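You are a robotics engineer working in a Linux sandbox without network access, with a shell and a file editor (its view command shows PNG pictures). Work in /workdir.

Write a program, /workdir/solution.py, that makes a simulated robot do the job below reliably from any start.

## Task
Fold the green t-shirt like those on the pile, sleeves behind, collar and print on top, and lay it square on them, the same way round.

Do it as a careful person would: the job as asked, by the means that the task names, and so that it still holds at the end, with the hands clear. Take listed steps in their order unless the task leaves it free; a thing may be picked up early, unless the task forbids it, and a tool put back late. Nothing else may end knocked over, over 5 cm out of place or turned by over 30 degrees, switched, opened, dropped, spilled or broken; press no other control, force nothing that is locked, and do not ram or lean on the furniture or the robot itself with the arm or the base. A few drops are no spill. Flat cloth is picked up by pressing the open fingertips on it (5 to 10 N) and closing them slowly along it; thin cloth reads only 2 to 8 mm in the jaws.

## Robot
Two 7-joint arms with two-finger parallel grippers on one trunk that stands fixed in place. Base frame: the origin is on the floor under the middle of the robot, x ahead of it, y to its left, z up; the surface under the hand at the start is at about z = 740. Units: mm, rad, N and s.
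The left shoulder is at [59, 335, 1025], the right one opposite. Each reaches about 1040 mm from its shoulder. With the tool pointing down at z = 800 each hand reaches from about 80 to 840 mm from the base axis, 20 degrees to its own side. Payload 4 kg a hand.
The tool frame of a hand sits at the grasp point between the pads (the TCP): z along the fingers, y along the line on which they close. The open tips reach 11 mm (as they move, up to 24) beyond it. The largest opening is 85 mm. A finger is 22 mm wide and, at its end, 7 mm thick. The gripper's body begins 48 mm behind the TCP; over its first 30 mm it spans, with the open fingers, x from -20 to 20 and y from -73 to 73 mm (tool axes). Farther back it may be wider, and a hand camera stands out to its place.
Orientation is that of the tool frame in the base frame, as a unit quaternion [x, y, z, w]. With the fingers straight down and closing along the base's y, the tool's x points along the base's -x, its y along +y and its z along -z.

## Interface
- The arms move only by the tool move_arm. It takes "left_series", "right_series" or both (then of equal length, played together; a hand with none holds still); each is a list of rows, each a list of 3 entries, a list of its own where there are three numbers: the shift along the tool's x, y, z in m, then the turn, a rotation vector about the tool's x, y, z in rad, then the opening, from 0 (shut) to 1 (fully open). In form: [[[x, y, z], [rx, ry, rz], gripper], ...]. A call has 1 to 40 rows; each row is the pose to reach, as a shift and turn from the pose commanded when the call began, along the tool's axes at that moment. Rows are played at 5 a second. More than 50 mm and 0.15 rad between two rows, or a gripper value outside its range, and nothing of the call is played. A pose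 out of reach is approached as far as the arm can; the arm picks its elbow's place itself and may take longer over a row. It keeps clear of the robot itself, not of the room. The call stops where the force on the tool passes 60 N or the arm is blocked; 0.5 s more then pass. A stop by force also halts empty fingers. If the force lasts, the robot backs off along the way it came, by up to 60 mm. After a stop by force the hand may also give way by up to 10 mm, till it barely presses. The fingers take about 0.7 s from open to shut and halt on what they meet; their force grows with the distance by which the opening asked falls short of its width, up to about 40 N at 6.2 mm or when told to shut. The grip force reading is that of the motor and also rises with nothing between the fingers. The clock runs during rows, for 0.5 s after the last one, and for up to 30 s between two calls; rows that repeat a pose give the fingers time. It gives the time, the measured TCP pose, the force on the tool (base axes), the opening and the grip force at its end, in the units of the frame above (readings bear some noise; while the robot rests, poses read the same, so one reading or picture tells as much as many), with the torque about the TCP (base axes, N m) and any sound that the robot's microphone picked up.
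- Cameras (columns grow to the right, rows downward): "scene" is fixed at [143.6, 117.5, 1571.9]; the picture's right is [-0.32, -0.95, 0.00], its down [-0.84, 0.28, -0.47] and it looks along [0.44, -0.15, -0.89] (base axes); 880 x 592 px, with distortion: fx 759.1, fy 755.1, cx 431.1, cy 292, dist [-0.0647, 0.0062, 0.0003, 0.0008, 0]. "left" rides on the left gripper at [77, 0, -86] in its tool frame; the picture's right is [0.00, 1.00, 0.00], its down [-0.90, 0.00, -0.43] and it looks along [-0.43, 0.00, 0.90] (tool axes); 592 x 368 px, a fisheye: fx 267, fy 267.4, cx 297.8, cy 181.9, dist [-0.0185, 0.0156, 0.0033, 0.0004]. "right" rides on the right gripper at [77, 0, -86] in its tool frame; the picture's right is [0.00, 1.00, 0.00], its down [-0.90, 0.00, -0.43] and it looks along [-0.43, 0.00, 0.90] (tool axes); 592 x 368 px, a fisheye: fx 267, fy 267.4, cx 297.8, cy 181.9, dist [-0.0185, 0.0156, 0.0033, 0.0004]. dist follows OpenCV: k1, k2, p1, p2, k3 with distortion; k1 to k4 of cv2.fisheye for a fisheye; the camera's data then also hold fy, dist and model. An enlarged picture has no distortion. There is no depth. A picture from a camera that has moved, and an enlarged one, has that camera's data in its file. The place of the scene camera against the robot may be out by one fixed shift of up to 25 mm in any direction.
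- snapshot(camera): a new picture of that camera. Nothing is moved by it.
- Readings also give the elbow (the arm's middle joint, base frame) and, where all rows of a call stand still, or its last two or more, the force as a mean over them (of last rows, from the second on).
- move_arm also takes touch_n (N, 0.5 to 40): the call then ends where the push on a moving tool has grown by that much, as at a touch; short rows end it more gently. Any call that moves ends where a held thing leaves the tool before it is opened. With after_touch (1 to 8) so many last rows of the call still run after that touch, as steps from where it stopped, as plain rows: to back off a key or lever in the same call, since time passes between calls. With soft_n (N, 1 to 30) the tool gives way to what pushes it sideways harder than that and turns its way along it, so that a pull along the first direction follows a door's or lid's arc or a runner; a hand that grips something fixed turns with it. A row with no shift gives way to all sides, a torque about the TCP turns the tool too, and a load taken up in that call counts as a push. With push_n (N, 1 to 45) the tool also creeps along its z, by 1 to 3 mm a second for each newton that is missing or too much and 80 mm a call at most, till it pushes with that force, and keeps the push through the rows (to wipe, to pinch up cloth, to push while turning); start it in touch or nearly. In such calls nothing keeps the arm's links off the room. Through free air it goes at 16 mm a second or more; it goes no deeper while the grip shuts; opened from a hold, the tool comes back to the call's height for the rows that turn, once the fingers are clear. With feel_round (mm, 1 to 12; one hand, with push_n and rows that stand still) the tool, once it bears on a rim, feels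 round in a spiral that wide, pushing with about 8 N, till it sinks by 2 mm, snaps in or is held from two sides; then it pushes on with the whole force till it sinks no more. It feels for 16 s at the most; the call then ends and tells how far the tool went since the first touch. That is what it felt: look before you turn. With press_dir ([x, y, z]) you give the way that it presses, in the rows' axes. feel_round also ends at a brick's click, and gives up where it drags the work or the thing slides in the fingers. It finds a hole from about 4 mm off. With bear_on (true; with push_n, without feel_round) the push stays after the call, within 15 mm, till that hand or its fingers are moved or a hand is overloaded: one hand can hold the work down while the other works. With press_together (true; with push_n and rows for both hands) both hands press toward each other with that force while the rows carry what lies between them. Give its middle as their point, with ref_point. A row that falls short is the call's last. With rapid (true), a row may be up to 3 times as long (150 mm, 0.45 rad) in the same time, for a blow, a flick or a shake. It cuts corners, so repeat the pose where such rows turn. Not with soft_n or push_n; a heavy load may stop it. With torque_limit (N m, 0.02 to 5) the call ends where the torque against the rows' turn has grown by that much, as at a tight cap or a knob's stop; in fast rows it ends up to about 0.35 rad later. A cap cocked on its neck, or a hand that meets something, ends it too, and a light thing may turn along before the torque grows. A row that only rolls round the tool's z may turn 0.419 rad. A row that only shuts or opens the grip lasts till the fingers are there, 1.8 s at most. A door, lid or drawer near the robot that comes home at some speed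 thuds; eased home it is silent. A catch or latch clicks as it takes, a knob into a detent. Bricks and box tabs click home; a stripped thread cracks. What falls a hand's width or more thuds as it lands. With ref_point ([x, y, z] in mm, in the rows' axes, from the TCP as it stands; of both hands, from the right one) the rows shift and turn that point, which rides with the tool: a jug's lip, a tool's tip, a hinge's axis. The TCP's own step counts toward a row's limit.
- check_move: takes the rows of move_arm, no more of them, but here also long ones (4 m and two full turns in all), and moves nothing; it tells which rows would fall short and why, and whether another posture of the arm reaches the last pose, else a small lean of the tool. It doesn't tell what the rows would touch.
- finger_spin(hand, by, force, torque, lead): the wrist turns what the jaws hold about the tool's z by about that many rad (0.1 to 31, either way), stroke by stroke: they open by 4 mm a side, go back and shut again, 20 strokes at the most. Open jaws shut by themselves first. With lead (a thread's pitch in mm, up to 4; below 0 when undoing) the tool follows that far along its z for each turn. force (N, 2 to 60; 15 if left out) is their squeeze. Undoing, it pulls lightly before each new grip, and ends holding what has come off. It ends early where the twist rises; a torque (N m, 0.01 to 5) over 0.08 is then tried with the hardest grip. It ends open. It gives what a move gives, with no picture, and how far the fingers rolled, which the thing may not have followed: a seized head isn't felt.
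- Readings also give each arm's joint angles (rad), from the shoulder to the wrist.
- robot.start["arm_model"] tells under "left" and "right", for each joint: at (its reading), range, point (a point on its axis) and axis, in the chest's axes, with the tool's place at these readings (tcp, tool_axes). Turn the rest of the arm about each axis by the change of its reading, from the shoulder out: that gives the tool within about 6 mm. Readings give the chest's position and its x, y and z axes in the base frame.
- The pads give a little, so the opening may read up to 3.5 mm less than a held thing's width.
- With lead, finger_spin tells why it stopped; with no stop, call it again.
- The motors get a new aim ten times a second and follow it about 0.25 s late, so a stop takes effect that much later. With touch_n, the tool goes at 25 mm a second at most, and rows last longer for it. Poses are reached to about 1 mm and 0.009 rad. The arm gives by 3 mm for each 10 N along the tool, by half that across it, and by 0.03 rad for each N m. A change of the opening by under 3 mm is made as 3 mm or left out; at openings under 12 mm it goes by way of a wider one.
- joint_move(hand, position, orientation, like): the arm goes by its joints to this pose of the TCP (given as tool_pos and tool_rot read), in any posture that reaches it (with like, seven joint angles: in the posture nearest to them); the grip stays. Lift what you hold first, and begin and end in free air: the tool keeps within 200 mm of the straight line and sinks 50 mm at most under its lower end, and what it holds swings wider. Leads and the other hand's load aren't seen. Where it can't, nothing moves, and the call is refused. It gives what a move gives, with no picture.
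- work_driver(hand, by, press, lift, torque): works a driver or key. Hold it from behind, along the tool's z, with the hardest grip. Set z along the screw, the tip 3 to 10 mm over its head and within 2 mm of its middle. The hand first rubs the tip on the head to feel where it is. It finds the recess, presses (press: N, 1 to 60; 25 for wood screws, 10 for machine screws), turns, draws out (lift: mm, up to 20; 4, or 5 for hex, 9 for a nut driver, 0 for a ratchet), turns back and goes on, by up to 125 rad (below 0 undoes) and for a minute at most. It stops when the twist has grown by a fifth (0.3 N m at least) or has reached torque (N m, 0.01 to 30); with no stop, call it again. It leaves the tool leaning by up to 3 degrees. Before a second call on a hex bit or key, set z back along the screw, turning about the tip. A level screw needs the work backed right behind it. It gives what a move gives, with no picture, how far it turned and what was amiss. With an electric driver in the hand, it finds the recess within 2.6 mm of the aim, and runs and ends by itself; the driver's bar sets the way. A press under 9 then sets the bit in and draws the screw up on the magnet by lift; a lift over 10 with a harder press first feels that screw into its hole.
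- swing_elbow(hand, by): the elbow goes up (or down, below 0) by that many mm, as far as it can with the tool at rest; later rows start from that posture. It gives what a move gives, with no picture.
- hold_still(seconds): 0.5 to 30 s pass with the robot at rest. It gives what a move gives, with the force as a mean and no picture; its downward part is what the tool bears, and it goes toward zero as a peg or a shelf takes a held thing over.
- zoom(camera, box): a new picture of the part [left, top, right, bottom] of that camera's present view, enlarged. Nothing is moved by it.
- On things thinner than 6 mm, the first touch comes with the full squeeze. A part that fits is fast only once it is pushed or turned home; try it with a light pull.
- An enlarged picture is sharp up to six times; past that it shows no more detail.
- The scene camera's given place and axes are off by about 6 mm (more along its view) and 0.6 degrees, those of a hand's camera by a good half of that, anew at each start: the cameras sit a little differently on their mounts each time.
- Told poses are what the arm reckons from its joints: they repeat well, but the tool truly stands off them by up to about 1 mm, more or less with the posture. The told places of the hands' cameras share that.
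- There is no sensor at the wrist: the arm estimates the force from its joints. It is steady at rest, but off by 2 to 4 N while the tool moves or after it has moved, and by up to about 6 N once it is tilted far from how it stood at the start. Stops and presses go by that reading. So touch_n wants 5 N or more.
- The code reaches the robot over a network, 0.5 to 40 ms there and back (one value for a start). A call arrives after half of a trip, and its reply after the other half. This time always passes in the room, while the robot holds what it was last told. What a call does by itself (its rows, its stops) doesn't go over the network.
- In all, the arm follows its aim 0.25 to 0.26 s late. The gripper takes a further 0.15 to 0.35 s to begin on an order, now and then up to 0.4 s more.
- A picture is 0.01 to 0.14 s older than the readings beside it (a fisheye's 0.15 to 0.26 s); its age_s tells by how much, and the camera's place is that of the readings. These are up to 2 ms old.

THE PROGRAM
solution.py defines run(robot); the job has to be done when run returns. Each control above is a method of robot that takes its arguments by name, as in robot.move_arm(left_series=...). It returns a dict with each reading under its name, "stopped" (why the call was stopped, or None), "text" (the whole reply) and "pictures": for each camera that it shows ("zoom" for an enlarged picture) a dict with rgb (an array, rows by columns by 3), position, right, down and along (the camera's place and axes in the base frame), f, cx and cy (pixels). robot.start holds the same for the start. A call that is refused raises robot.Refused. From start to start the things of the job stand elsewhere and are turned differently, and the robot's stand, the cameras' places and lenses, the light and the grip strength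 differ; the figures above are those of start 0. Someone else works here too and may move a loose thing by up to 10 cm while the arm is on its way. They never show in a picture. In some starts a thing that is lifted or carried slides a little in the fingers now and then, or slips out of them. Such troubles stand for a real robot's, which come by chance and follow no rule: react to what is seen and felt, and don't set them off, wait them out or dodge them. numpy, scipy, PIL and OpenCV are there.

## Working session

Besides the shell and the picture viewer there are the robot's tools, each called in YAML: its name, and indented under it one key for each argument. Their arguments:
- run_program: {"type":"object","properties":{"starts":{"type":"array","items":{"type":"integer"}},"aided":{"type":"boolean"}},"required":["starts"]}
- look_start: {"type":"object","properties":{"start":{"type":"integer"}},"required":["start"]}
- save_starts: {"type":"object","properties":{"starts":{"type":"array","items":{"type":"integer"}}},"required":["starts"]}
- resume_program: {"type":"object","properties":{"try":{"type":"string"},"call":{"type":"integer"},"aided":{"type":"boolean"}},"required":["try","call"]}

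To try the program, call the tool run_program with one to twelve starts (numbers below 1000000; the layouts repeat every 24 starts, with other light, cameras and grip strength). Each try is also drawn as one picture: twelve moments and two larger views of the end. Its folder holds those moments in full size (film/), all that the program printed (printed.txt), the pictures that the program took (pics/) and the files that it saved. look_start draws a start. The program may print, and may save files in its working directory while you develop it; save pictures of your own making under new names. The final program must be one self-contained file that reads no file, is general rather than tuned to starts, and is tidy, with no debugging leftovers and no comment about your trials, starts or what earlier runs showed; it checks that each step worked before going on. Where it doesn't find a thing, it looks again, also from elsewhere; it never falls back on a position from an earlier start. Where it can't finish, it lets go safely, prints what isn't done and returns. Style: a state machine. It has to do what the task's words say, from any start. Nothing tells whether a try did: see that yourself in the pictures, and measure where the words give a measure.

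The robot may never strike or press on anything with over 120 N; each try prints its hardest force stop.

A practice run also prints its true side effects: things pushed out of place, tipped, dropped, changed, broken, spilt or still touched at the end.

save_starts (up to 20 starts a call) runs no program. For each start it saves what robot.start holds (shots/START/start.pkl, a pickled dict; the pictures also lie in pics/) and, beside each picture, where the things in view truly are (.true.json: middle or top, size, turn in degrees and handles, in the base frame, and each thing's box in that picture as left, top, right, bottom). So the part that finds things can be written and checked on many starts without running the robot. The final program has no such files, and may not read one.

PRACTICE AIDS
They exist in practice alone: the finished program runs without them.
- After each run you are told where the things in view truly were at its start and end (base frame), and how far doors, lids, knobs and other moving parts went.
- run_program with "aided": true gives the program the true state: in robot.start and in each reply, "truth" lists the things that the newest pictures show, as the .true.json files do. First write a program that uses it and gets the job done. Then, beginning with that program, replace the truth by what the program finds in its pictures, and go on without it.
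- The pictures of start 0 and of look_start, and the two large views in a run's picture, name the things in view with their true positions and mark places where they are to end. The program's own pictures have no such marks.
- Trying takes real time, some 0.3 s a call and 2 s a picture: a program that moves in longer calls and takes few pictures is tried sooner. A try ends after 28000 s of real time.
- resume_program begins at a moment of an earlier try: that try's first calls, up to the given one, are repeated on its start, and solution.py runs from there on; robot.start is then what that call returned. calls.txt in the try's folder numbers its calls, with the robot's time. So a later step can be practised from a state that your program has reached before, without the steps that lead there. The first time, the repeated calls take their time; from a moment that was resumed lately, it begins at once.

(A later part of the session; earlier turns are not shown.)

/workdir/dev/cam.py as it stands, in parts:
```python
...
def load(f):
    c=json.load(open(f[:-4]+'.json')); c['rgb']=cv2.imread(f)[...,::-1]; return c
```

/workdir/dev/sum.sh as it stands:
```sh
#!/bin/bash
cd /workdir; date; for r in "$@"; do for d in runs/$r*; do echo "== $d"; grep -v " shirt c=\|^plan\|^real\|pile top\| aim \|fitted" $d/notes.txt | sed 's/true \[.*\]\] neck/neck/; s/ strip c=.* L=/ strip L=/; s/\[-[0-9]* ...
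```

run_program:
  starts: [2000,2001,2002,2003,2004,2005,2006,2007,2008,2009,2010,2011]

```text
start 2000: the program ran to its end; ended at 145 s after 85 calls; force stops 0; side effects: none; picture: runs/022_start2000/film.png
truly, at the start (base frame, mm): green t-shirt middle [447.0, 37.0, 742.0], its own corners (two of the hem, then the upper outer ends) [[211.0, 198.0, 742.0], [220.0, -135.0, 742.0], [568.0, -212.0, 743.0], [555.0, 292.0, 743.0]], the middle of its top edge [650.0, 42.0, 742.0], 100% lying open; folded green t-shirt middle [371.0, -349.0, 792.0], turned -90.0 degrees; folded green t-shirt middle [377.0, -355.0, 771.0], turned -89.0 degrees; folded green t-shirt middle [380.0, -351.0, 750.0], turned -91.0 degrees
truly, at the end (base frame, mm): green t-shirt middle [357.0, -346.0, 816.0], its own corners (two of the hem, then the upper outer ends) [[454.0, -317.0, 813.0], [434.0, -365.0, 818.0], [425.0, -342.0, 818.0], [416.0, -384.0, 833.0]], the middle of its top edge [472.0, -344.0, 804.0], 28% lying open; folded green t-shirt middle [371.0, -349.0, 792.0], turned -90.0 degrees; folded green t-shirt middle [380.0, -351.0, 750.0], turned -91.0 degrees
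The shirt is folded and lies square on the pile.

start 2001: the program ran to its end; ended at 148 s after 82 calls; force stops 0; side effects: none; picture: runs/022_start2001/film.png
truly, at the start (base frame, mm): green t-shirt middle [481.0, 81.0, 742.0], its own corners (two of the hem, then the upper outer ends) [[279.0, 283.0, 742.0], [226.0, -46.0, 742.0], [554.0, -187.0, 743.0], [635.0, 311.0, 743.0]], the middle of its top edge [681.0, 48.0, 742.0], 100% lying open; folded green t-shirt middle [371.0, -399.0, 792.0], turned -90.0 degrees; folded green t-shirt middle [377.0, -405.0, 771.0], turned -89.0 degrees; folded green t-shirt middle [380.0, -401.0, 750.0], turned -91.0 degrees
truly, at the end (base frame, mm): green t-shirt middle [367.0, -397.0, 815.0], its own corners (two of the hem, then the upper outer ends) [[473.0, -363.0, 808.0], [469.0, -412.0, 809.0], [411.0, -372.0, 816.0], [408.0, -445.0, 827.0]], the middle of its top edge [474.0, -399.0, 809.0], 27% lying open; folded green t-shirt middle [371.0, -399.0, 792.0], turned -90.0 degrees; folded green t-shirt middle [377.0, -405.0, 771.0], turned -89.0 degrees; folded green t-shirt middle [380.0, -401.0, 750.0], turned -91.0 degrees
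The shirt is folded and lies square on the pile.

start 2002: the program ran to its end; ended at 148 s after 89 calls; force stops 0; side effects: none; picture: runs/022_start2002/film.png
truly, at the start (base frame, mm): green t-shirt middle [465.0, 26.0, 742.0], its own corners (two of the hem, then the upper outer ends) [[218.0, 168.0, 742.0], [251.0, -163.0, 742.0], [604.0, -214.0, 743.0], [554.0, 288.0, 743.0]], the middle of its top edge [667.0, 46.0, 742.0], 100% lying open; folded green t-shirt middle [371.0, -449.0, 792.0], turned -90.0 degrees; folded green t-shirt middle [377.0, -455.0, 771.0], turned -89.0 degrees; folded green t-shirt middle [380.0, -450.0, 750.0], turned -91.0 degrees
truly, at the end (base frame, mm): green t-shirt middle [356.0, -445.0, 815.0], its own corners (two of the hem, then the upper outer ends) [[445.0, -420.0, 807.0], [435.0, -452.0, 816.0], [414.0, -432.0, 819.0], [420.0, -469.0, 828.0]], the middle of its top edge [473.0, -451.0, 804.0], 28% lying open; folded green t-shirt middle [371.0, -448.0, 792.0], turned -90.0 degrees; folded green t-shirt middle [377.0, -454.0, 771.0], turned -89.0 degrees; folded green t-shirt middle [380.0, -450.0, 750.0], turned -91.0 degrees
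The shirt is folded and lies square on the pile.

start 2003: the program ran to its end; ended at 159 s after 82 calls; force stops 0; side effects: none; picture: runs/022_start2003/film.png
truly, at the start (base frame, mm): green t-shirt middle [456.0, 51.0, 742.0], its own corners (two of the hem, then the upper outer ends) [[211.0, 197.0, 742.0], [239.0, -135.0, 742.0], [592.0, -191.0, 743.0], [549.0, 312.0, 743.0]], the middle of its top edge [658.0, 68.0, 742.0], 100% lying open; folded green t-shirt middle [371.0, -399.0, 792.0], turned -90.0 degrees; folded green t-shirt middle [377.0, -405.0, 771.0], turned -89.0 degrees; folded green t-shirt middle [380.0, -400.0, 750.0], turned -91.0 degrees
truly, at the end (base frame, mm): green t-shirt middle [366.0, -394.0, 815.0], its own corners (two of the hem, then the upper outer ends) [[465.0, -360.0, 811.0], [458.0, -420.0, 817.0], [407.0, -410.0, 814.0], [429.0, -414.0, 825.0]], the middle of its top edge [475.0, -405.0, 805.0], 28% lying open; folded green t-shirt middle [371.0, -399.0, 792.0], turned -90.0 degrees; folded green t-shirt middle [377.0, -405.0, 771.0], turned -89.0 degrees; folded green t-shirt middle [380.0, -400.0, 750.0], turned -91.0 degrees
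The shirt is folded and lies square on the pile.

start 2004: the program ran to its end; ended at 165 s after 90 calls; force stops 0; side effects: none; picture: runs/022_start2004/film.png
truly, at the start (base frame, mm): green t-shirt middle [548.0, 178.0, 742.0], its own corners (two of the hem, then the upper outer ends) [[343.0, 376.0, 742.0], [295.0, 47.0, 742.0], [625.0, -88.0, 743.0], [698.0, 411.0, 743.0]], the middle of its top edge [749.0, 149.0, 742.0], 100% lying open; folded green t-shirt middle [421.0, -299.0, 792.0], turned -90.0 degrees; folded green t-shirt middle [427.0, -305.0, 771.0], turned -89.0 degrees; folded green t-shirt middle [430.0, -301.0, 750.0], turned -91.0 degrees
truly, at the end (base frame, mm): green t-shirt middle [411.0, -296.0, 815.0], its own corners (two of the hem, then the upper outer ends) [[503.0, -280.0, 813.0], [497.0, -309.0, 817.0], [462.0, -264.0, 817.0], [468.0, -340.0, 830.0]], the middle of its top edge [522.0, -300.0, 804.0], 27% lying open; folded green t-shirt middle [421.0, -299.0, 792.0], turned -90.0 degrees; folded green t-shirt middle [427.0, -305.0, 771.0], turned -89.0 degrees; folded green t-shirt middle [430.0, -301.0, 750.0], turned -91.0 degrees
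The shirt is folded and lies square on the pile.

start 2005: the program ran to its end; ended at 148 s after 85 calls; force stops 0; side effects: none; picture: runs/022_start2005/film.png
truly, at the start (base frame, mm): green t-shirt middle [507.0, 91.0, 742.0], its own corners (two of the hem, then the upper outer ends) [[270.0, 250.0, 742.0], [282.0, -83.0, 742.0], [631.0, -157.0, 743.0], [613.0, 348.0, 743.0]], the middle of its top edge [710.0, 99.0, 742.0], 100% lying open; folded green t-shirt middle [421.0, -349.0, 792.0], turned -90.0 degrees; folded green t-shirt middle [427.0, -355.0, 771.0], turned -89.0 degrees; folded green t-shirt middle [430.0, -350.0, 750.0], turned -91.0 degrees; fusilli box middle [887.0, 530.0, 832.0], turned -99.0 degrees
truly, at the end (base frame, mm): green t-shirt middle [416.0, -345.0, 815.0], its own corners (two of the hem, then the upper outer ends) [[523.0, -321.0, 811.0], [519.0, -359.0, 811.0], [457.0, -350.0, 816.0], [460.0, -394.0, 830.0]], the middle of its top edge [524.0, -344.0, 813.0], 26% lying open; folded green t-shirt middle [421.0, -349.0, 792.0], turned -90.0 degrees; folded green t-shirt middle [427.0, -355.0, 771.0], turned -89.0 degrees; folded green t-shirt middle [430.0, -350.0, 750.0], turned -91.0 degrees
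The shirt is folded and lies square on the pile.

start 2006: the program ran to its end; ended at 151 s after 89 calls; force stops 0; side effects: none; picture: runs/022_start2006/film.png
truly, at the start (base frame, mm): green t-shirt middle [516.0, 72.0, 742.0], its own corners (two of the hem, then the upper outer ends) [[275.0, 225.0, 742.0], [295.0, -107.0, 742.0], [645.0, -173.0, 743.0], [615.0, 331.0, 743.0]], the middle of its top edge [719.0, 84.0, 742.0], 100% lying open; folded green t-shirt middle [371.0, -349.0, 792.0], turned -90.0 degrees; folded green t-shirt middle [377.0, -355.0, 771.0], turned -89.0 degrees; folded green t-shirt middle [380.0, -351.0, 750.0], turned -91.0 degrees; fusilli box middle [837.0, 530.0, 832.0], turned -99.0 degrees
truly, at the end (base frame, mm): green t-shirt middle [365.0, -339.0, 816.0], its own corners (two of the hem, then the upper outer ends) [[444.0, -292.0, 818.0], [463.0, -369.0, 811.0], [408.0, -324.0, 815.0], [431.0, -349.0, 828.0]], the middle of its top edge [470.0, -355.0, 805.0], 28% lying open; folded green t-shirt middle [371.0, -349.0, 792.0], turned -90.0 degrees; folded green t-shirt middle [377.0, -355.0, 771.0], turned -89.0 degrees; folded green t-shirt middle [380.0, -351.0, 750.0], turned -91.0 degrees
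The shirt is folded and lies square on the pile.

start 2007: the program ran to its end; ended at 151 s after 85 calls; force stops 0; side effects: none; picture: runs/022_start2007/film.png
truly, at the start (base frame, mm): green t-shirt middle [470.0, 63.0, 742.0], its own corners (two of the hem, then the upper outer ends) [[230.0, 217.0, 742.0], [248.0, -116.0, 742.0], [599.0, -182.0, 743.0], [571.0, 322.0, 743.0]], the middle of its top edge [673.0, 75.0, 742.0], 100% lying open; folded green t-shirt middle [371.0, -399.0, 792.0], turned -90.0 degrees; folded green t-shirt middle [377.0, -405.0, 771.0], turned -89.0 degrees; folded green t-shirt middle [380.0, -401.0, 750.0], turned -91.0 degrees
truly, at the end (base frame, mm): green t-shirt middle [359.0, -400.0, 815.0], its own corners (two of the hem, then the upper outer ends) [[441.0, -362.0, 814.0], [441.0, -430.0, 811.0], [405.0, -375.0, 811.0], [418.0, -436.0, 828.0]], the middle of its top edge [474.0, -408.0, 804.0], 29% lying open; folded green t-shirt middle [371.0, -399.0, 792.0], turned -90.0 degrees; folded green t-shirt middle [377.0, -405.0, 771.0], turned -89.0 degrees; folded green t-shirt middle [380.0, -401.0, 750.0], turned -91.0 degrees
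The shirt is folded and lies square on the pile.

start 2008: the program ran to its end; ended at 146 s after 82 calls; force stops 0; side effects: none; picture: runs/022_start2008/film.png
truly, at the start (base frame, mm): green t-shirt middle [489.0, 72.0, 742.0], its own corners (two of the hem, then the upper outer ends) [[279.0, 265.0, 742.0], [239.0, -65.0, 742.0], [573.0, -192.0, 743.0], [633.0, 309.0, 743.0]], the middle of its top edge [690.0, 48.0, 742.0], 100% lying open; folded green t-shirt middle [371.0, -349.0, 792.0], turned -90.0 degrees; folded green t-shirt middle [377.0, -355.0, 771.0], turned -89.0 degrees; folded green t-shirt middle [380.0, -351.0, 750.0], turned -91.0 degrees; fusilli box middle [837.0, 530.0, 832.0], turned -99.0 degrees
truly, at the end (base frame, mm): green t-shirt middle [364.0, -346.0, 815.0], its own corners (two of the hem, then the upper outer ends) [[476.0, -303.0, 807.0], [447.0, -381.0, 812.0], [413.0, -328.0, 814.0], [410.0, -394.0, 830.0]], the middle of its top edge [473.0, -349.0, 816.0], 26% lying open; folded green t-shirt middle [371.0, -349.0, 792.0], turned -90.0 degrees; folded green t-shirt middle [377.0, -355.0, 771.0], turned -89.0 degrees; folded green t-shirt middle [380.0, -351.0, 750.0], turned -91.0 degrees
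The shirt is folded and lies square on the pile.

start 2009: the program ran to its end; ended at 154 s after 85 calls; force stops 0; side effects: none; picture: runs/022_start2009/film.png
truly, at the start (base frame, mm): green t-shirt middle [557.0, 126.0, 742.0], its own corners (two of the hem, then the upper outer ends) [[310.0, 268.0, 742.0], [343.0, -63.0, 742.0], [696.0, -114.0, 743.0], [646.0, 388.0, 743.0]], the middle of its top edge [759.0, 146.0, 742.0], 100% lying open; folded green t-shirt middle [421.0, -349.0, 792.0], turned -90.0 degrees; folded green t-shirt middle [427.0, -355.0, 771.0], turned -89.0 degrees; folded green t-shirt middle [430.0, -351.0, 750.0], turned -91.0 degrees; fusilli box middle [887.0, 530.0, 832.0], turned -99.0 degrees
truly, at the end (base frame, mm): green t-shirt middle [412.0, -346.0, 815.0], its own corners (two of the hem, then the upper outer ends) [[500.0, -323.0, 815.0], [480.0, -378.0, 816.0], [478.0, -336.0, 812.0], [468.0, -380.0, 830.0]], the middle of its top edge [527.0, -343.0, 804.0], 27% lying open; folded green t-shirt middle [421.0, -349.0, 792.0], turned -90.0 degrees; folded green t-shirt middle [430.0, -351.0, 750.0], turned -91.0 degrees
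The shirt is folded and lies square on the pile.

start 2010: the program ran to its end; ended at 152 s after 89 calls; force stops 0; side effects: none; picture: runs/022_start2010/film.png
truly, at the start (base frame, mm): green t-shirt middle [492.0, 73.0, 742.0], its own corners (two of the hem, then the upper outer ends) [[268.0, 249.0, 742.0], [254.0, -83.0, 742.0], [596.0, -184.0, 743.0], [618.0, 320.0, 743.0]], the middle of its top edge [695.0, 64.0, 742.0], 100% lying open; folded green t-shirt middle [371.0, -399.0, 792.0], turned -90.0 degrees; folded green t-shirt middle [377.0, -405.0, 771.0], turned -89.0 degrees; folded green t-shirt middle [380.0, -400.0, 750.0], turned -91.0 degrees
truly, at the end (base frame, mm): green t-shirt middle [361.0, -393.0, 815.0], its own corners (two of the hem, then the upper outer ends) [[449.0, -369.0, 808.0], [448.0, -402.0, 810.0], [413.0, -379.0, 821.0], [435.0, -412.0, 821.0]], the middle of its top edge [475.0, -413.0, 804.0], 29% lying open; folded green t-shirt middle [371.0, -399.0, 792.0], turned -90.0 degrees; folded green t-shirt middle [377.0, -405.0, 771.0], turned -89.0 degrees; folded green t-shirt middle [380.0, -400.0, 750.0], turned -91.0 degrees
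The shirt is folded and lies square on the pile.

start 2011: the program ran to its end; ended at 104 s after 58 calls; force stops 0; side effects: none; picture: runs/022_start2011/film.png
truly, at the start (base frame, mm): green t-shirt middle [519.0, 43.0, 742.0], its own corners (two of the hem, then the upper outer ends) [[307.0, 234.0, 742.0], [271.0, -97.0, 742.0], [606.0, -220.0, 743.0], [660.0, 282.0, 743.0]], the middle of its top edge [721.0, 21.0, 742.0], 100% lying open; folded green t-shirt middle [421.0, -449.0, 792.0], turned -90.0 degrees; folded green t-shirt middle [427.0, -455.0, 771.0], turned -89.0 degrees; folded green t-shirt middle [430.0, -451.0, 750.0], turned -91.0 degrees
truly, at the end (base frame, mm): green t-shirt middle [517.0, -158.0, 779.0], its own corners (two of the hem, then the upper outer ends) [[479.0, -223.0, 742.0], [541.0, -178.0, 741.0], [529.0, -147.0, 741.0], [582.0, -189.0, 755.0]], the middle of its top edge [615.0, -128.0, 745.0], 18% lying open; folded green t-shirt middle [421.0, -449.0, 792.0], turned -90.0 degrees; folded green t-shirt middle [427.0, -455.0, 771.0], turned -89.0 degrees; folded green t-shirt middle [430.0, -451.0, 750.0], turned -91.0 degrees
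The job is not done: a move ended early (out of reach).
```

```bash
cd /workdir; dev/sum.sh 022; tail -30 runs/022_start2011/log.txt | cut -c1-260
```

```text
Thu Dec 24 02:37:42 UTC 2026
== runs/022_start2000
#30 strip L=437 asym=2.9 emb=[111,1] sides=[[-90,91],[-91,91],[-94,91],[-90,90],[-84,94]] 
#45 strip L=436 asym=3.2 emb=[111,1] sides=[[-90,93],[-92,91],[-93,91],[-90,90],[-84,93]] 
#57 hang 
#64 top0 edges=[-5,1,4,9] off=[1,0] h=2.6 asym=3.2 fill=0.875 sides=[[-85,87],[-90,90],[-87,97],[-82,100]] 
#85 top1 edges=[-5,0,2,4] off=[2,-1] h=1.7 asym=3.0 fill=0.889 sides=[[-86,88],[-91,89],[-88,93],[-81,95]] 
== runs/022_start2001
#27 strip L=440 asym=3.1 emb=[108,1] sides=[[-86,88],[-89,89],[-91,89],[-90,89],[-82,90]] 
#42 strip L=438 asym=3.1 emb=[109,1] sides=[[-89,93],[-90,91],[-92,90],[-90,89],[-82,90]] 
#54 hang 
#61 top0 edges=[7,-6,4,7] off=[4,-4] h=0.4 asym=2.3 fill=0.885 sides=[[-86,86],[-91,87],[-94,94],[-94,96]] 
#82 top1 edges=[6,-3,3,5] off=[5,-3] h=0.6 asym=2.4 fill=0.896 sides=[[-86,87],[-90,86],[-92,91],[-89,94]] 
== runs/022_start2002
#30 strip L=445 asym=2.1 emb=[112,0] sides=[[-92,92],[-93,93],[-95,93],[-93,93],[-88,93]] 
#45 strip L=441 asym=2.6 emb=[111,0] sides=[[-93,95],[-94,94],[-95,93],[-94,93],[-88,93]] 
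#57 hang 
#64 top0 edges=[-4,-11,3,6] off=[0,-10] h=-0.6 asym=3.3 fill=0.855 sides=[[-88,88],[-97,87],[-102,96],[-97,96]] 
#89 top1 edges=[-7,-2,-1,7] off=[1,-6] h=0.4 asym=2.5 fill=0.883 sides=[[-86,90],[-90,93],[-93,98],[-83,98]] 
== runs/022_start2003
#27 strip L=440 asym=2.2 emb=[111,1] sides=[[-92,92],[-92,93],[-94,93],[-94,94],[-89,95]] 
#42 strip L=439 asym=2.3 emb=[109,1] sides=[[-90,93],[-91,92],[-94,92],[-94,94],[-90,95]] 
#54 hang 
#61 top0 edges=[7,-3,7,11] off=[7,-8] h=2.1 asym=2.9 fill=0.877 sides=[[-89,85],[-93,91],[-93,102],[-92,103]] 
#82 top1 edges=[5,-1,3,11] off=[7,-7] h=3.4 asym=3.7 fill=0.885 sides=[[-90,87],[-91,93],[-88,102],[-89,102]] 
== runs/022_start2004
#31 strip L=438 asym=3.1 emb=[111,-4] sides=[[-83,86],[-86,85],[-88,85],[-86,85],[-79,90]] 
#46 strip L=435 asym=3.3 emb=[109,-3] sides=[[-83,87],[-87,86],[-88,85],[-87,85],[-80,90]] 
#58 hang 
#65 top0 edges=[-3,-7,7,-1] off=[2,-11] h=-1.7 asym=3.2 fill=0.849 sides=[[-82,83],[-89,81],[-95,86],[-93,88]] 
#90 top1 edges=[-3,-1,0,5] off=[5,-6] h=0.5 asym=2.6 fill=0.882 sides=[[-84,84],[-87,85],[-89,93],[-90,95]] 
== runs/022_start2005
#30 strip L=444 asym=3.2 emb=[111,3] sides=[[-87,90],[-89,88],[-91,89],[-90,89],[-85,91]] 
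#45 strip L=442 asym=3.9 emb=[110,3] sides=[[-85,91],[-90,89],[-92,89],[-90,89],[-84,91]] 
#57 hang 
#64 top0 edges=[5,-3,9,5] off=[2,0] h=1.5 asym=2.6 fill=0.853 sides=[[-83,86],[-81,89],[-92,95],[-87,97]] 
#85 top1 edges=[5,4,4,5] off=[2,0] h=1.7 asym=2.0 fill=0.895 sides=[[-84,87],[-83,89],[-87,94],[-83,96]] 
== runs/022_start2006
#30 strip L=438 asym=3.6 emb=[117,-5] sides=[[-94,95],[-96,94],[-96,93],[-91,91],[-81,92]] 
#45 strip L=437 asym=4.0 emb=[115,-5] sides=[[-91,95],[-94,93],[-95,92],[-91,91],[-81,91]] 
#57 hang 
#64 top0 edges=[4,0,1,16] off=[5,-8] h=1.9 asym=4.2 fill=0.874 sides=[[-88,93],[-91,96],[-91,105],[-84,107]] 
#89 top1 edges=[4,2,1,15] off=[8,-5] h=0.9 asym=3.9 fill=0.888 sides=[[-87,97],[-89,98],[-89,106],[-82,106]] 
== runs/022_start2007
#30 strip L=437 asym=2.9 emb=[112,-1] sides=[[-89,90],[-91,90],[-92,89],[-89,90],[-82,91]] 
#45 strip L=437 asym=3.3 emb=[113,-1] sides=[[-92,93],[-92,92],[-94,90],[-89,90],[-80,92]] 
#57 hang 
#64 top0 edges=[-2,-10,4,5] off=[4,-7] h=-0.8 asym=2.6 fill=0.869 sides=[[-89,84],[-94,86],[-99,94],[-97,95]] 
#85 top1 edges=[-3,-9,2,4] off=[6,-8] h=-0.7 asym=2.2 fill=0.885 sides=[[-91,87],[-92,87],[-97,92],[-97,95]] 
== runs/022_start2008
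#27 strip L=428 asym=2.3 emb=[115,4] sides=[[-89,90],[-90,90],[-90,89],[-88,88],[-79,88]] 
#42 strip L=425 asym=3.2 emb=[114,4] sides=[[-89,96],[-91,91],[-92,89],[-88,88],[-79,88]] 
#54 hang 
#61 top0 edges=[5,5,2,6] off=[2,0] h=1.9 asym=3.2 fill=0.901 sides=[[-83,85],[-84,88],[-84,95],[-80,96]] 
#82 top1 edges=[4,4,0,4] off=[2,-4] h=1.1 asym=2.9 fill=0.895 sides=[[-83,84],[-84,85],[-86,92],[-81,94]] 
== runs/022_start2009
#30 strip L=440 asym=2.6 emb=[113,-1] sides=[[-89,90],[-91,91],[-92,90],[-90,89],[-85,92]] 
#45 strip L=438 asym=3.0 emb=[113,-1] sides=[[-90,93],[-93,92],[-95,92],[-90,90],[-85,93]] 
#57 hang 
#64 top0 edges=[-3,2,6,11] off=[12,0] h=3.3 asym=2.8 fill=0.866 sides=[[-87,86],[-87,91],[-86,100],[-83,102]] 
#85 top1 edges=[0,2,7,6] off=[12,-2] h=2.1 asym=2.3 fill=0.886 sides=[[-88,88],[-87,91],[-87,97],[-83,97]] 
== runs/022_start2010
#30 strip L=443 asym=2.3 emb=[113,0] sides=[[-92,92],[-93,93],[-94,93],[-93,92],[-88,94]] 
#45 strip L=441 asym=2.9 emb=[111,0] sides=[[-91,92],[-93,93],[-95,92],[-93,92],[-87,95]] 
#57 hang 
#64 top0 edges=[1,-12,1,13] off=[3,-9] h=-0.7 asym=3.1 fill=0.864 sides=[[-88,93],[-96,96],[-103,104],[-96,104]] 
#89 top1 edges=[-1,-3,4,11] off=[6,-9] h=-0.3 asym=3.7 fill=0.878 sides=[[-88,94],[-93,94],[-94,100],[-88,101]] 
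== runs/022_start2011
#30 strip L=431 asym=2.4 emb=[110,0] sides=[[-84,84],[-87,87],[-90,87],[-88,87],[-82,88]] 
#45 strip L=430 asym=2.2 emb=[109,0] sides=[[-85,86],[-87,87],[-91,88],[-88,86],[-82,88]] 
#53 None ['left hand out of reach, approached as far as the arm can: row 7 (row 7: joint 3, 7 at its end (1 is at the shoulder); short by 26.0 mm and 0.07 rad)']
#53 carry: TROUBLE a move ended early (out of reach)
#54 None ['left hand out of reach, approached as far as the arm can: row 2 (row 2: joint 3, 7 at its end (1 is at the shoulder); short by 12.0 mm and 0.017 rad)']
#54 set_down: TROUBLE a move ended early (out of reach)
28 t=58.9 real=447 stop=None l p=[296. 161. 961.] F=[-0. -0. -0.] w=55.7 g=0 | r p=[545. -36. 995.] F=[-0. -0.  1.] w=85.2 g=0 
== crease_hem
31 t=64.9 real=456 stop=None l p=[335. -70. 838.] F=[ 1. -1.  0.] w=85.2 g=0 | r p=[ 458. -169.  838.] F=[0. 1. 2.] w=85.2 g=0 
32 t=66.4 real=464 stop=None l p=[335. -68. 763.] F=[ 0. -2. -0.] w=85.2 g=0 | r p=[ 457. -170.  762.] F=[-1.  1.  3.] w=85.2 g=0 
33 t=67.9 real=484 stop=None l p=[335. -68. 756.] F=[ 2. -0.  8.] w=85.2 g=0 | r p=[ 458. -170.  758.] F=[0. 0. 4.] w=85.2 g=0 
34 t=68.6 real=493 stop=None l p=[334. -68. 790.] F=[ 1. -1.  0.] w=85.2 g=0 | r p=[ 458. -169.  793.] F=[1. 0. 1.] w=85.2 g=0 
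35 t=69.9 real=501 stop=None l p=[351. -49. 763.] F=[ 1. -1.  1.] w=85.2 g=0 | r p=[ 476. -150.  762.] F=[-1.  0.  2.] w=85.2 g=0 
36 t=71.4 real=521 stop=None l p=[352. -49. 757.] F=[0. 0. 7.] w=85.7 g=0 | r p=[ 476. -150.  758.] F=[ 0. -0.  4.] w=85.2 g=0 
37 t=72.1 real=530 stop=None l p=[350. -48. 789.] F=[1. 1. 0.] w=85.2 g=0 | r p=[ 475. -151.  793.] F=[1. 1. 0.] w=85.2 g=0 
38 t=73.4 real=538 stop=None l p=[368. -27. 764.] F=[ 0. -1. -1.] w=85.2 g=0 | r p=[ 493. -127.  762.] F=[0. 1. 2.] w=85.2 g=0 
39 t=74.9 real=562 stop=None l p=[368. -28. 757.] F=[0. 1. 8.] w=85.7 g=0 | r p=[ 493. -128.  758.] F=[0. 2. 4.] w=85.2 g=0 
40 t=75.6 real=573 stop=None l p=[367. -26. 789.] F=[-0. -2. -1.] w=85.2 g=0 | r p=[ 493. -129.  792.] F=[ 1. -0.  1.] w=85.2 g=0 
41 t=76.5 real=575 stop=None l p=[369. -26. 838.] F=[ 1. -2. -1.] w=85.2 g=0 | r p=[ 494. -129.  838.] F=[0. 0. 2.] w=85.2 g=0 
== measure_strip
42 t=77.5 real=576 stop=None l p=[368. -26. 898.] F=[ 1. -1.  0.] w=85.2 g=0 | r p=[ 494. -129.  899.] F=[-0.  0. -0.] w=85.2 g=0 
43 t=79.8 real=579 stop=None l p=[290. 162. 960.] F=[ 1. -2.  0.] w=55.2 g=0 | r p=[538. -37. 993.] F=[ 0. -1. -0.] w=85.2 g=0 
== pinch_middle
46 t=85.3 real=592 stop=None l p=[467.  27. 776.] F=[ 1. -0.  0.] w=55.2 g=0 | r p=[528. -24. 776.] F=[-0.  1. -0.] w=55.2 g=0 
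50 t=88.3 real=647 stop=None l p=[468.  26. 765.] F=[1. 0. 6.] w=55.7 g=2 | r p=[528. -24. 766.] F=[0. 2. 5.] w=55.7 g=1 
51 t=91.8 real=739 stop=None l p=[469.  27. 769.] F=[-0.  0.  7.] w=6.7 g=26 | r p=[529. -24. 769.] F=[ 1. -1.  7.] w=5.5 g=26 
== carry
52 t=96.4 real=854 stop=None l p=[ 466.   26. 1061.] F=[ 0. -1. -1.] w=6.7 g=26 | r p=[ 526.  -24. 1061.] F=[0. 1. 0.] w=5.3 g=42 
53 t=98.3 real=901 stop=None l p=[ 486. -137. 1064.] F=[ 2. -6.  0.] w=6.7 g=25 | r p=[ 527. -224. 1066.] F=[-2.  6.  0.] w=4.8 g=42 ['left hand out of reach, approached as far as the arm can: row 7 (row 7: joint 3, 7 at its end (1 is at the shoulder); short b
== give_up
== set_down
54 t=99.2 real=914 stop=None l p=[ 483. -101. 1063.] F=[ 3. -2. -0.] w=6.7 g=26 | r p=[ 527. -182. 1066.] F=[-1.  0.  1.] w=4.8 g=42 ['left hand out of reach, approached as far as the arm can: row 2 (row 2: joint 3, 7 at its end (1 is at the shoulder); short b
55 t=100.9 real=935 stop=None l p=[ 483. -100. 1062.] F=[ 2. -2.  0.] w=85.2 g=0 | r p=[ 528. -183. 1065.] F=[-1.  0. -0.] w=4.8 g=42 
56 t=101.6 real=939 stop=None l p=[ 483. -101. 1062.] F=[ 2. -2.  0.] w=85.2 g=0 | r p=[ 528. -183. 1065.] F=[-1.  0. -0.] w=4.8 g=42 
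57 t=103.1 real=955 stop=None l p=[ 483. -102. 1062.] F=[ 2. -2.  0.] w=85.2 g=0 | r p=[ 528. -183. 1065.] F=[-1.  0.  1.] w=84.7 g=0 
58 t=103.8 real=959 stop=None l p=[ 483. -102. 1062.] F=[ 2. -2.  0.] w=85.2 g=0 | r p=[ 528. -183. 1065.] F=[-1.  0.  1.] w=84.7 g=0 
```

View /workdir/pics/o.png

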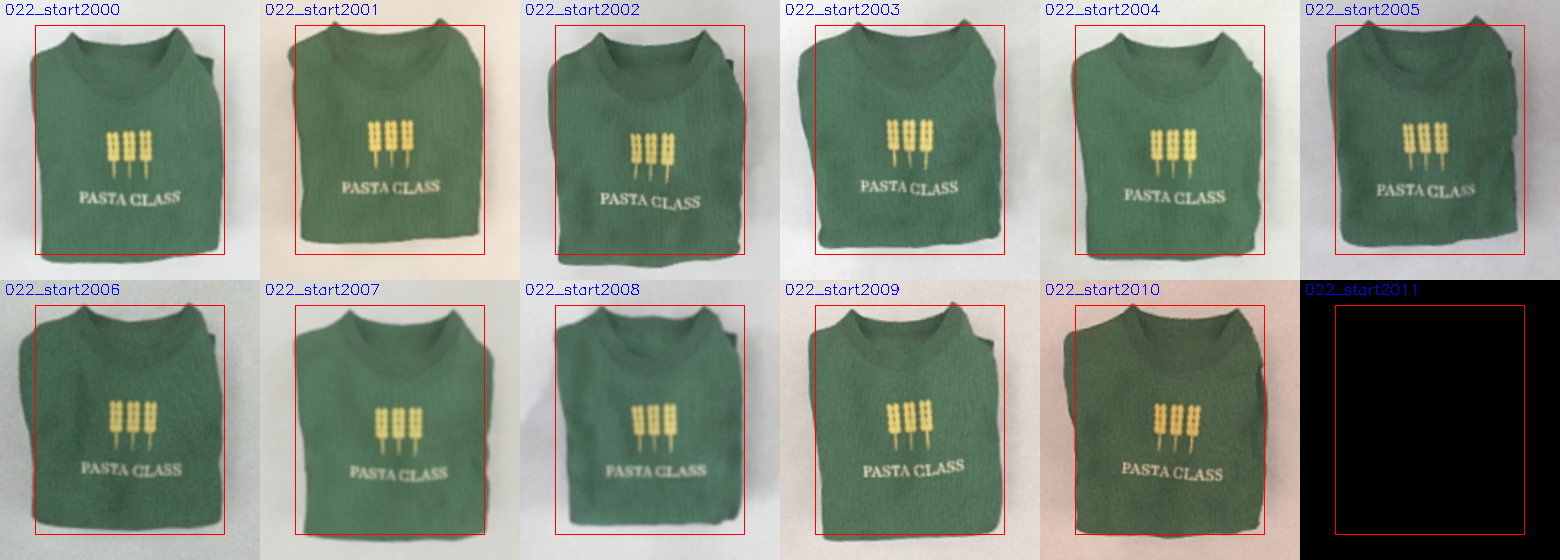

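View /workdir/runs/022_start2011/film.png

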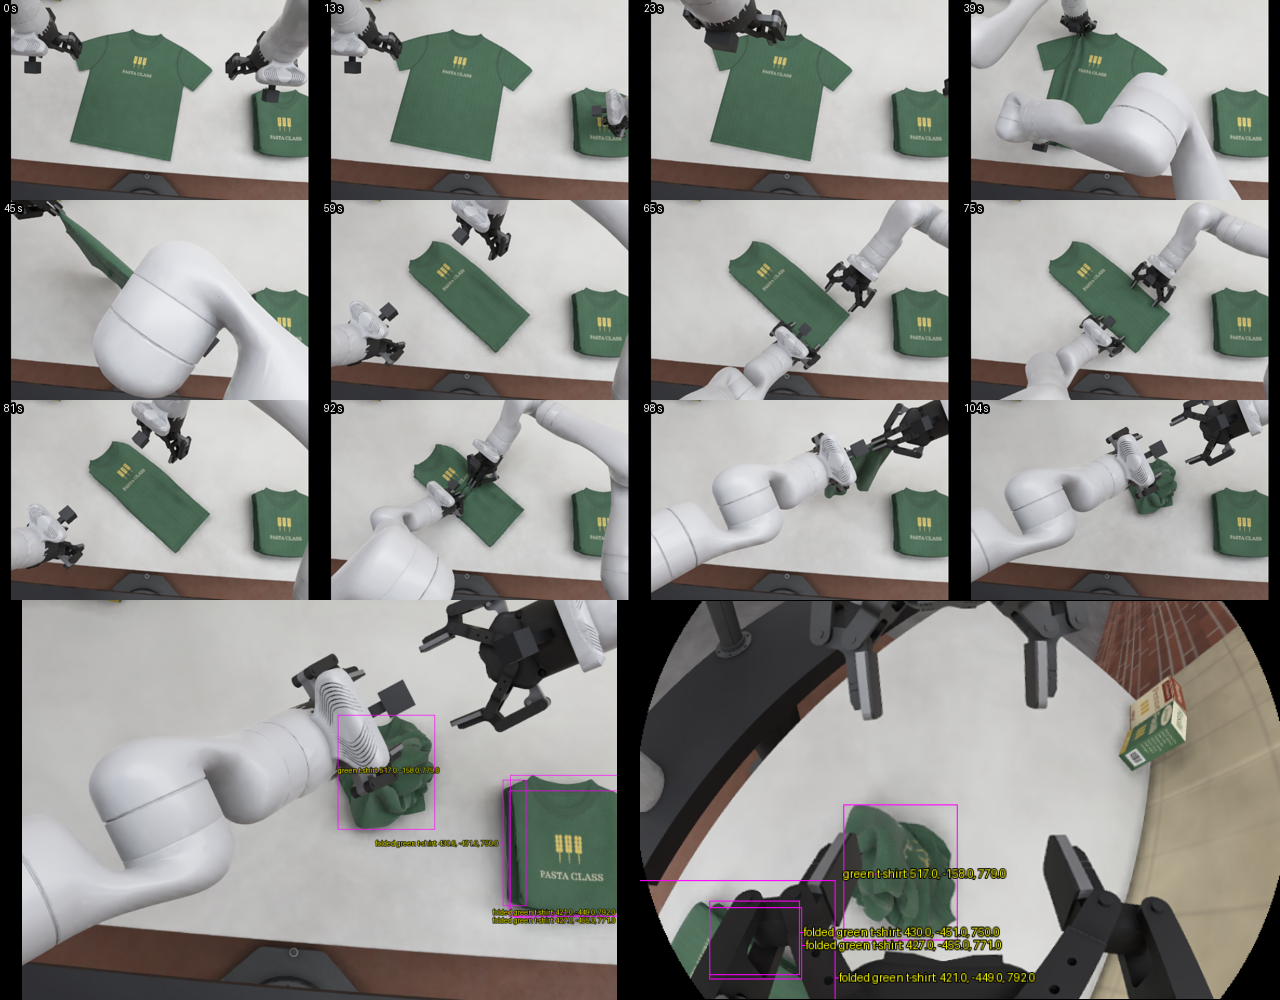

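```bash
cd /workdir; head -c 1500 runs/022_start2011/calls.txt; ls runs/022_start2011 runs/022_start2011/pics; cat runs/022_start2011/notes.txt; head -30 runs/022_start2011/log.txt | cut -c1-200; python3 - <<'E'
import pickle,numpy as np
s=pickle.load(open('/workdir/shots/19/start.pkl','rb'))
for h in ('left','right'):
    m=s['arm_model'][h]
    print(h,{k:np.round(v,3).tolist() for k,v in m.items()})
    print(s[h+'_joint angles'])
E
```

```text
1 3.5 s move_arm
2 4.5 s hold_still
3 4.5 s snapshot
4 5.2 s move_arm
5 6.2 s hold_still
6 6.2 s snapshot
7 7.9 s move_arm
8 13.3 s move_arm
9 14.6 s move_arm
10 15.7 s move_arm
11 16.7 s hold_still
12 16.7 s snapshot
13 22.6 s move_arm
14 23.6 s hold_still
15 23.6 s snapshot
16 28.2 s move_arm
17 29.2 s hold_still
18 29.2 s snapshot
19 29.2 s snapshot
20 30.2 s move_arm
21 32.1 s move_arm
22 39.2 s move_arm
23 44.9 s move_arm
24 51.2 s move_arm
25 52.5 s move_arm
26 54.0 s move_arm
27 55.0 s move_arm
28 58.9 s move_arm
29 59.9 s hold_still
30 59.9 s snapshot
31 64.9 s move_arm
32 66.4 s move_arm
33 67.9 s move_arm
34 68.6 s move_arm
35 69.9 s move_arm
36 71.4 s move_arm
37 72.1 s move_arm
38 73.4 s move_arm
39 74.9 s move_arm
40 75.6 s move_arm
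41 76.5 s move_arm
42 77.5 s move_arm
43 79.8 s move_arm
44 80.8 s hold_still
45 80.8 s snapshot
46 85.3 s move_arm
47 86.3 s hold_still
48 86.3 s snapshot
49 86.4 s snapshot
50 88.3 s move_arm
51 91.8 s move_arm
52 96.4 s move_arm
53 98.3 s move_arm
54 99.2 s move_arm
55 100.9 s move_arm
56 101.6 s move_arm
57 103.1 s move_arm
58 103.8 s move_arm
runs/022_start2011:
calls.txt
film
film.png
log.txt
notes.txt
pics
printed.txt
solution.py
state_000.pkl
state_012.pkl
state_015.pkl
state_022.pkl
state_026.pkl
state_030.pkl
state_041.pkl
state_045.pkl
state_051.pkl
state_053.pkl

runs/022_start2011/pics:
000_left.json
000_left.png
000_right.json
000_right.png
000_scene.json
000_scene.png
003_right.json
003_right.png
007_right.json
007_right.png
014_right.json
014_right.png
018_left.json
018_left.png
022_left.json
022_left.png
023_right.json
023_right.png
038_right.json
038_right.png
057_right.json
057_right.png
061_left.json
061_left.png
062_right.json
062_right.png
#12 pile top 804 fill 0.926 c=[414,-444] h=0.7 L=216 [-105,111] asym=0.9 emb=[-1,1] sides=[[-84,84],[-86,85],[-88,88],[-88,89],[-89,89]]
#15 shirt c=[519,47] h=-6.6 L=447 [-225,222] asym=0.8 emb=[101,0] sides=[[-166,165],[-165,165],[-165,165],[-247,248],[-175,176]] 
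plan (array([500.,   0.]), 0.9) tilt 0.0 fold 88.3
#22 fitted 
#30 strip c=[493,-1] h=50.8 L=431 [-209,222] asym=2.4 emb=[110,0] sides=[[-84,84],[-87,87],[-90,87],[-88,87],[-82,88]] 
#45 strip c=[494,-1] h=51.1 L=430 [-208,222] asym=2.2 emb=[109,0] sides=[[-85,86],[-87,87],[-91,88],[-88,86],[-82,88]] 
#53 None ['left hand out of reach, approached as far as the arm can: row 7 (row 7: joint 3, 7 at its end (1 is at the shoulder); short by 26.0 mm and 0.07 rad)']
#53 carry: TROUBLE a move ended early (out of reach)
#54 None ['left hand out of reach, approached as far as the arm can: row 2 (row 2: joint 3, 7 at its end (1 is at the shoulder); short by 12.0 mm and 0.017 rad)']
#54 set_down: TROUBLE a move ended early (out of reach)
real 959 s
== prepare
== search
== measure_pile
1 t=3.5 real=6 stop=None l p=[498. 218. 998.] F=[-1. -0. -1.] w=85.2 g=0 | r p=[ 415. -534. 1035.] F=[-0. -1.  1.] w=85.2 g=0 
4 t=5.2 real=11 stop=None l p=[498. 218. 998.] F=[-0. -0. -1.] w=85.2 g=0 | r p=[ 414. -502. 1035.] F=[ 0. -0.  1.] w=85.2 g=0 
7 t=7.9 real=18 stop=None l p=[498. 218. 998.] F=[-0. -1. -1.] w=85.2 g=0 | r p=[ 413. -443.  940.] F=[-0. -1.  1.] w=0.0 g=34 
8 t=13.3 real=25 stop=stopped in row 13 (right hand): the force on the tool changed by as much as was asked; the commanded pose now lies on the row's line, as far along as the tool got l p=[498. 218. 
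9 t=14.6 real=29 stop=None l p=[498. 218. 998.] F=[-1. -0. -0.] w=85.2 g=0 | r p=[ 414. -445.  941.] F=[ 0. -1. -0.] w=0.0 g=34 
10 t=15.7 real=30 stop=None l p=[498. 218. 998.] F=[-0. -0. -2.] w=85.2 g=0 | r p=[ 414. -502. 1035.] F=[1. 1. 2.] w=85.2 g=0 
== measure_shirt
13 t=22.6 real=39 stop=None l p=[ 450.   52. 1193.] F=[-0. -1.  0.] w=85.2 g=0 | r p=[ 430. -429. 1039.] F=[-0. -1.  1.] w=85.2 g=0 
== plan_sides
== pinch_side
16 t=28.2 real=48 stop=None l p=[713. 115. 781.] F=[ 0.  1. -1.] w=42.7 g=0 | r p=[326. 160. 783.] F=[-0.  0.  0.] w=42.5 g=0 
20 t=30.2 real=59 stop=None l p=[711. 113. 769.] F=[ 0. -1.  1.] w=42.7 g=0 | r p=[323. 154. 770.] F=[ 0. -0.  2.] w=42.5 g=0 
21 t=32.1 real=89 stop=None l p=[712. 112. 765.] F=[-1.  1.  6.] w=42.7 g=1 | r p=[323. 155. 764.] F=[-1. -1.  7.] w=42.5 g=1 
22 t=39.2 real=204 stop=None l p=[712. 111. 767.] F=[ 2. -1.  6.] w=4.1 g=42 | r p=[324. 156. 766.] F=[ 1. -0.  7.] w=3.6 g=10 
== fold_sides
23 t=44.9 real=298 stop=None l p=[ 561.  202. 1108.] F=[-0. -2. -1.] w=4.1 g=42 | r p=[ 320. -106. 1109.] F=[-0.  2.  1.] w=3.6 g=9 
24 t=51.2 real=412 stop=None l p=[555. 207. 778.] F=[ 0. -2. -0.] w=3.6 g=41 | r p=[ 312. -100.  777.] F=[ 2. -1.  0.] w=3.6 g=9 
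25 t=52.5 real=432 stop=None l p=[556. 207. 777.] F=[ 1. -2.  0.] w=21.6 g=0 | r p=[ 312. -100.  777.] F=[ 1. -2.  0.] w=21.6 g=0 
26 t=54.0 real=442 stop=None l p=[536. 223. 885.] F=[ 1. -2. -1.] w=21.6 g=0 | r p=[292. -84. 885.] F=[ 0. -2. -1.] w=21.6 g=0 
== measure_strip
27 t=55.0 real=443 stop=None l p=[536. 224. 944.] F=[ 1. -2. -1.] w=21.6 g=0 | r p=[292. -84. 944.] F=[-1. -2. -1.] w=21.6 g=0 
28 t=58.9 real=447 stop=None l p=[296. 161. 961.] F=[-0. -0. -0.] w=55.7 g=0 | r p=[545. -36. 995.] F=[-0. -0.  1.] w=85.2 g=0 
== crease_hem
31 t=64.9 real=456 stop=None l p=[335. -70. 838.] F=[ 1. -1.  0.] w=85.2 g=0 | r p=[ 458. -169.  838.] F=[0. 1. 2.] w=85.2 g=0 
32 t=66.4 real=464 stop=None l p=[335. -68. 763.] F=[ 0. -2. -0.] w=85.2 g=0 | r p=[ 457. -170.  762.] F=[-1.  1.  3.] w=85.2 g=0 
33 t=67.9 real=484 stop=None l p=[335. -68. 756.] F=[ 2. -0.  8.] w=85.2 g=0 | r p=[ 458. -170.  758.] F=[0. 0. 4.] w=85.2 g=0 
34 t=68.6 real=493 stop=None l p=[334. -68. 790.] F=[ 1. -1.  0.] w=85.2 g=0 | r p=[ 458. -169.  793.] F=[1. 0. 1.] w=85.2 g=0 Traceback (most recent call last):
  File "<stdin>", line 5, in <module>
    return _wrapfunc(a, 'round', decimals=decimals, out=out)
    return _wrapit(obj, method, *args, **kwds)
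    result = getattr(arr, method)(*args, **kwds)
numpy._core._exceptions._UFuncOutputCastingError: Cannot cast ufunc 'multiply' output from dtype('float64') to dtype('bool') with casting rule 'same_kind'
```

```bash
cd /workdir; ls dev; sed -n 1,80p dev/xp.py; wc -l dev/*.py
```

```text
base.py
cam.py
e1.py
e2.py
e3.py
e4.py
e5.py
e6.py
e7.py
e8.py
e9.py
fin.py
hook.py
main.py
main_v1.py
main_v2.py
mk.sh
mont.py
res.py
sum.sh
t1.py
t2.py
t3.py
tops.py
xp.py

# ======== experiment helpers
import pickle as _pk
def setup(robot, start):
    s0 = _pk.load(open("/workdir/shots/%d/start.pkl" % start, "rb"))
    class W:
        Refused = robot.Refused; start = dict(s0, **{k: v for k, v in robot.start.items() if k != "arm_model"}); truth = robot.start.get("truth")
        def __getattr__(s, name):
            def call(**kw):
                r = getattr(robot, name)(**kw)
                if r.get("truth"): W.truth = r["truth"]
                return r
            return call
    w = W(); return w, Arms(w)
def tr(w):
    for t in w.truth or []:
        if t["name"] == "green t-shirt": return {k: t[k] for k in ("centre", "own_corners", "neck", "top_z")}
    85 dev/base.py
    35 dev/cam.py
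    20 dev/e1.py
    37 dev/e2.py
    30 dev/e3.py
    45 dev/e4.py
    20 dev/e5.py
    12 dev/e6.py
    18 dev/e7.py
    16 dev/e8.py
    12 dev/e9.py
     9 dev/fin.py
    85 dev/hook.py
   751 dev/main.py
   597 dev/main_v1.py
   751 dev/main_v2.py
    11 dev/mont.py
    21 dev/res.py
    10 dev/t1.py
    14 dev/t2.py
    16 dev/t3.py
    10 dev/tops.py
    17 dev/xp.py
  2622 total
```

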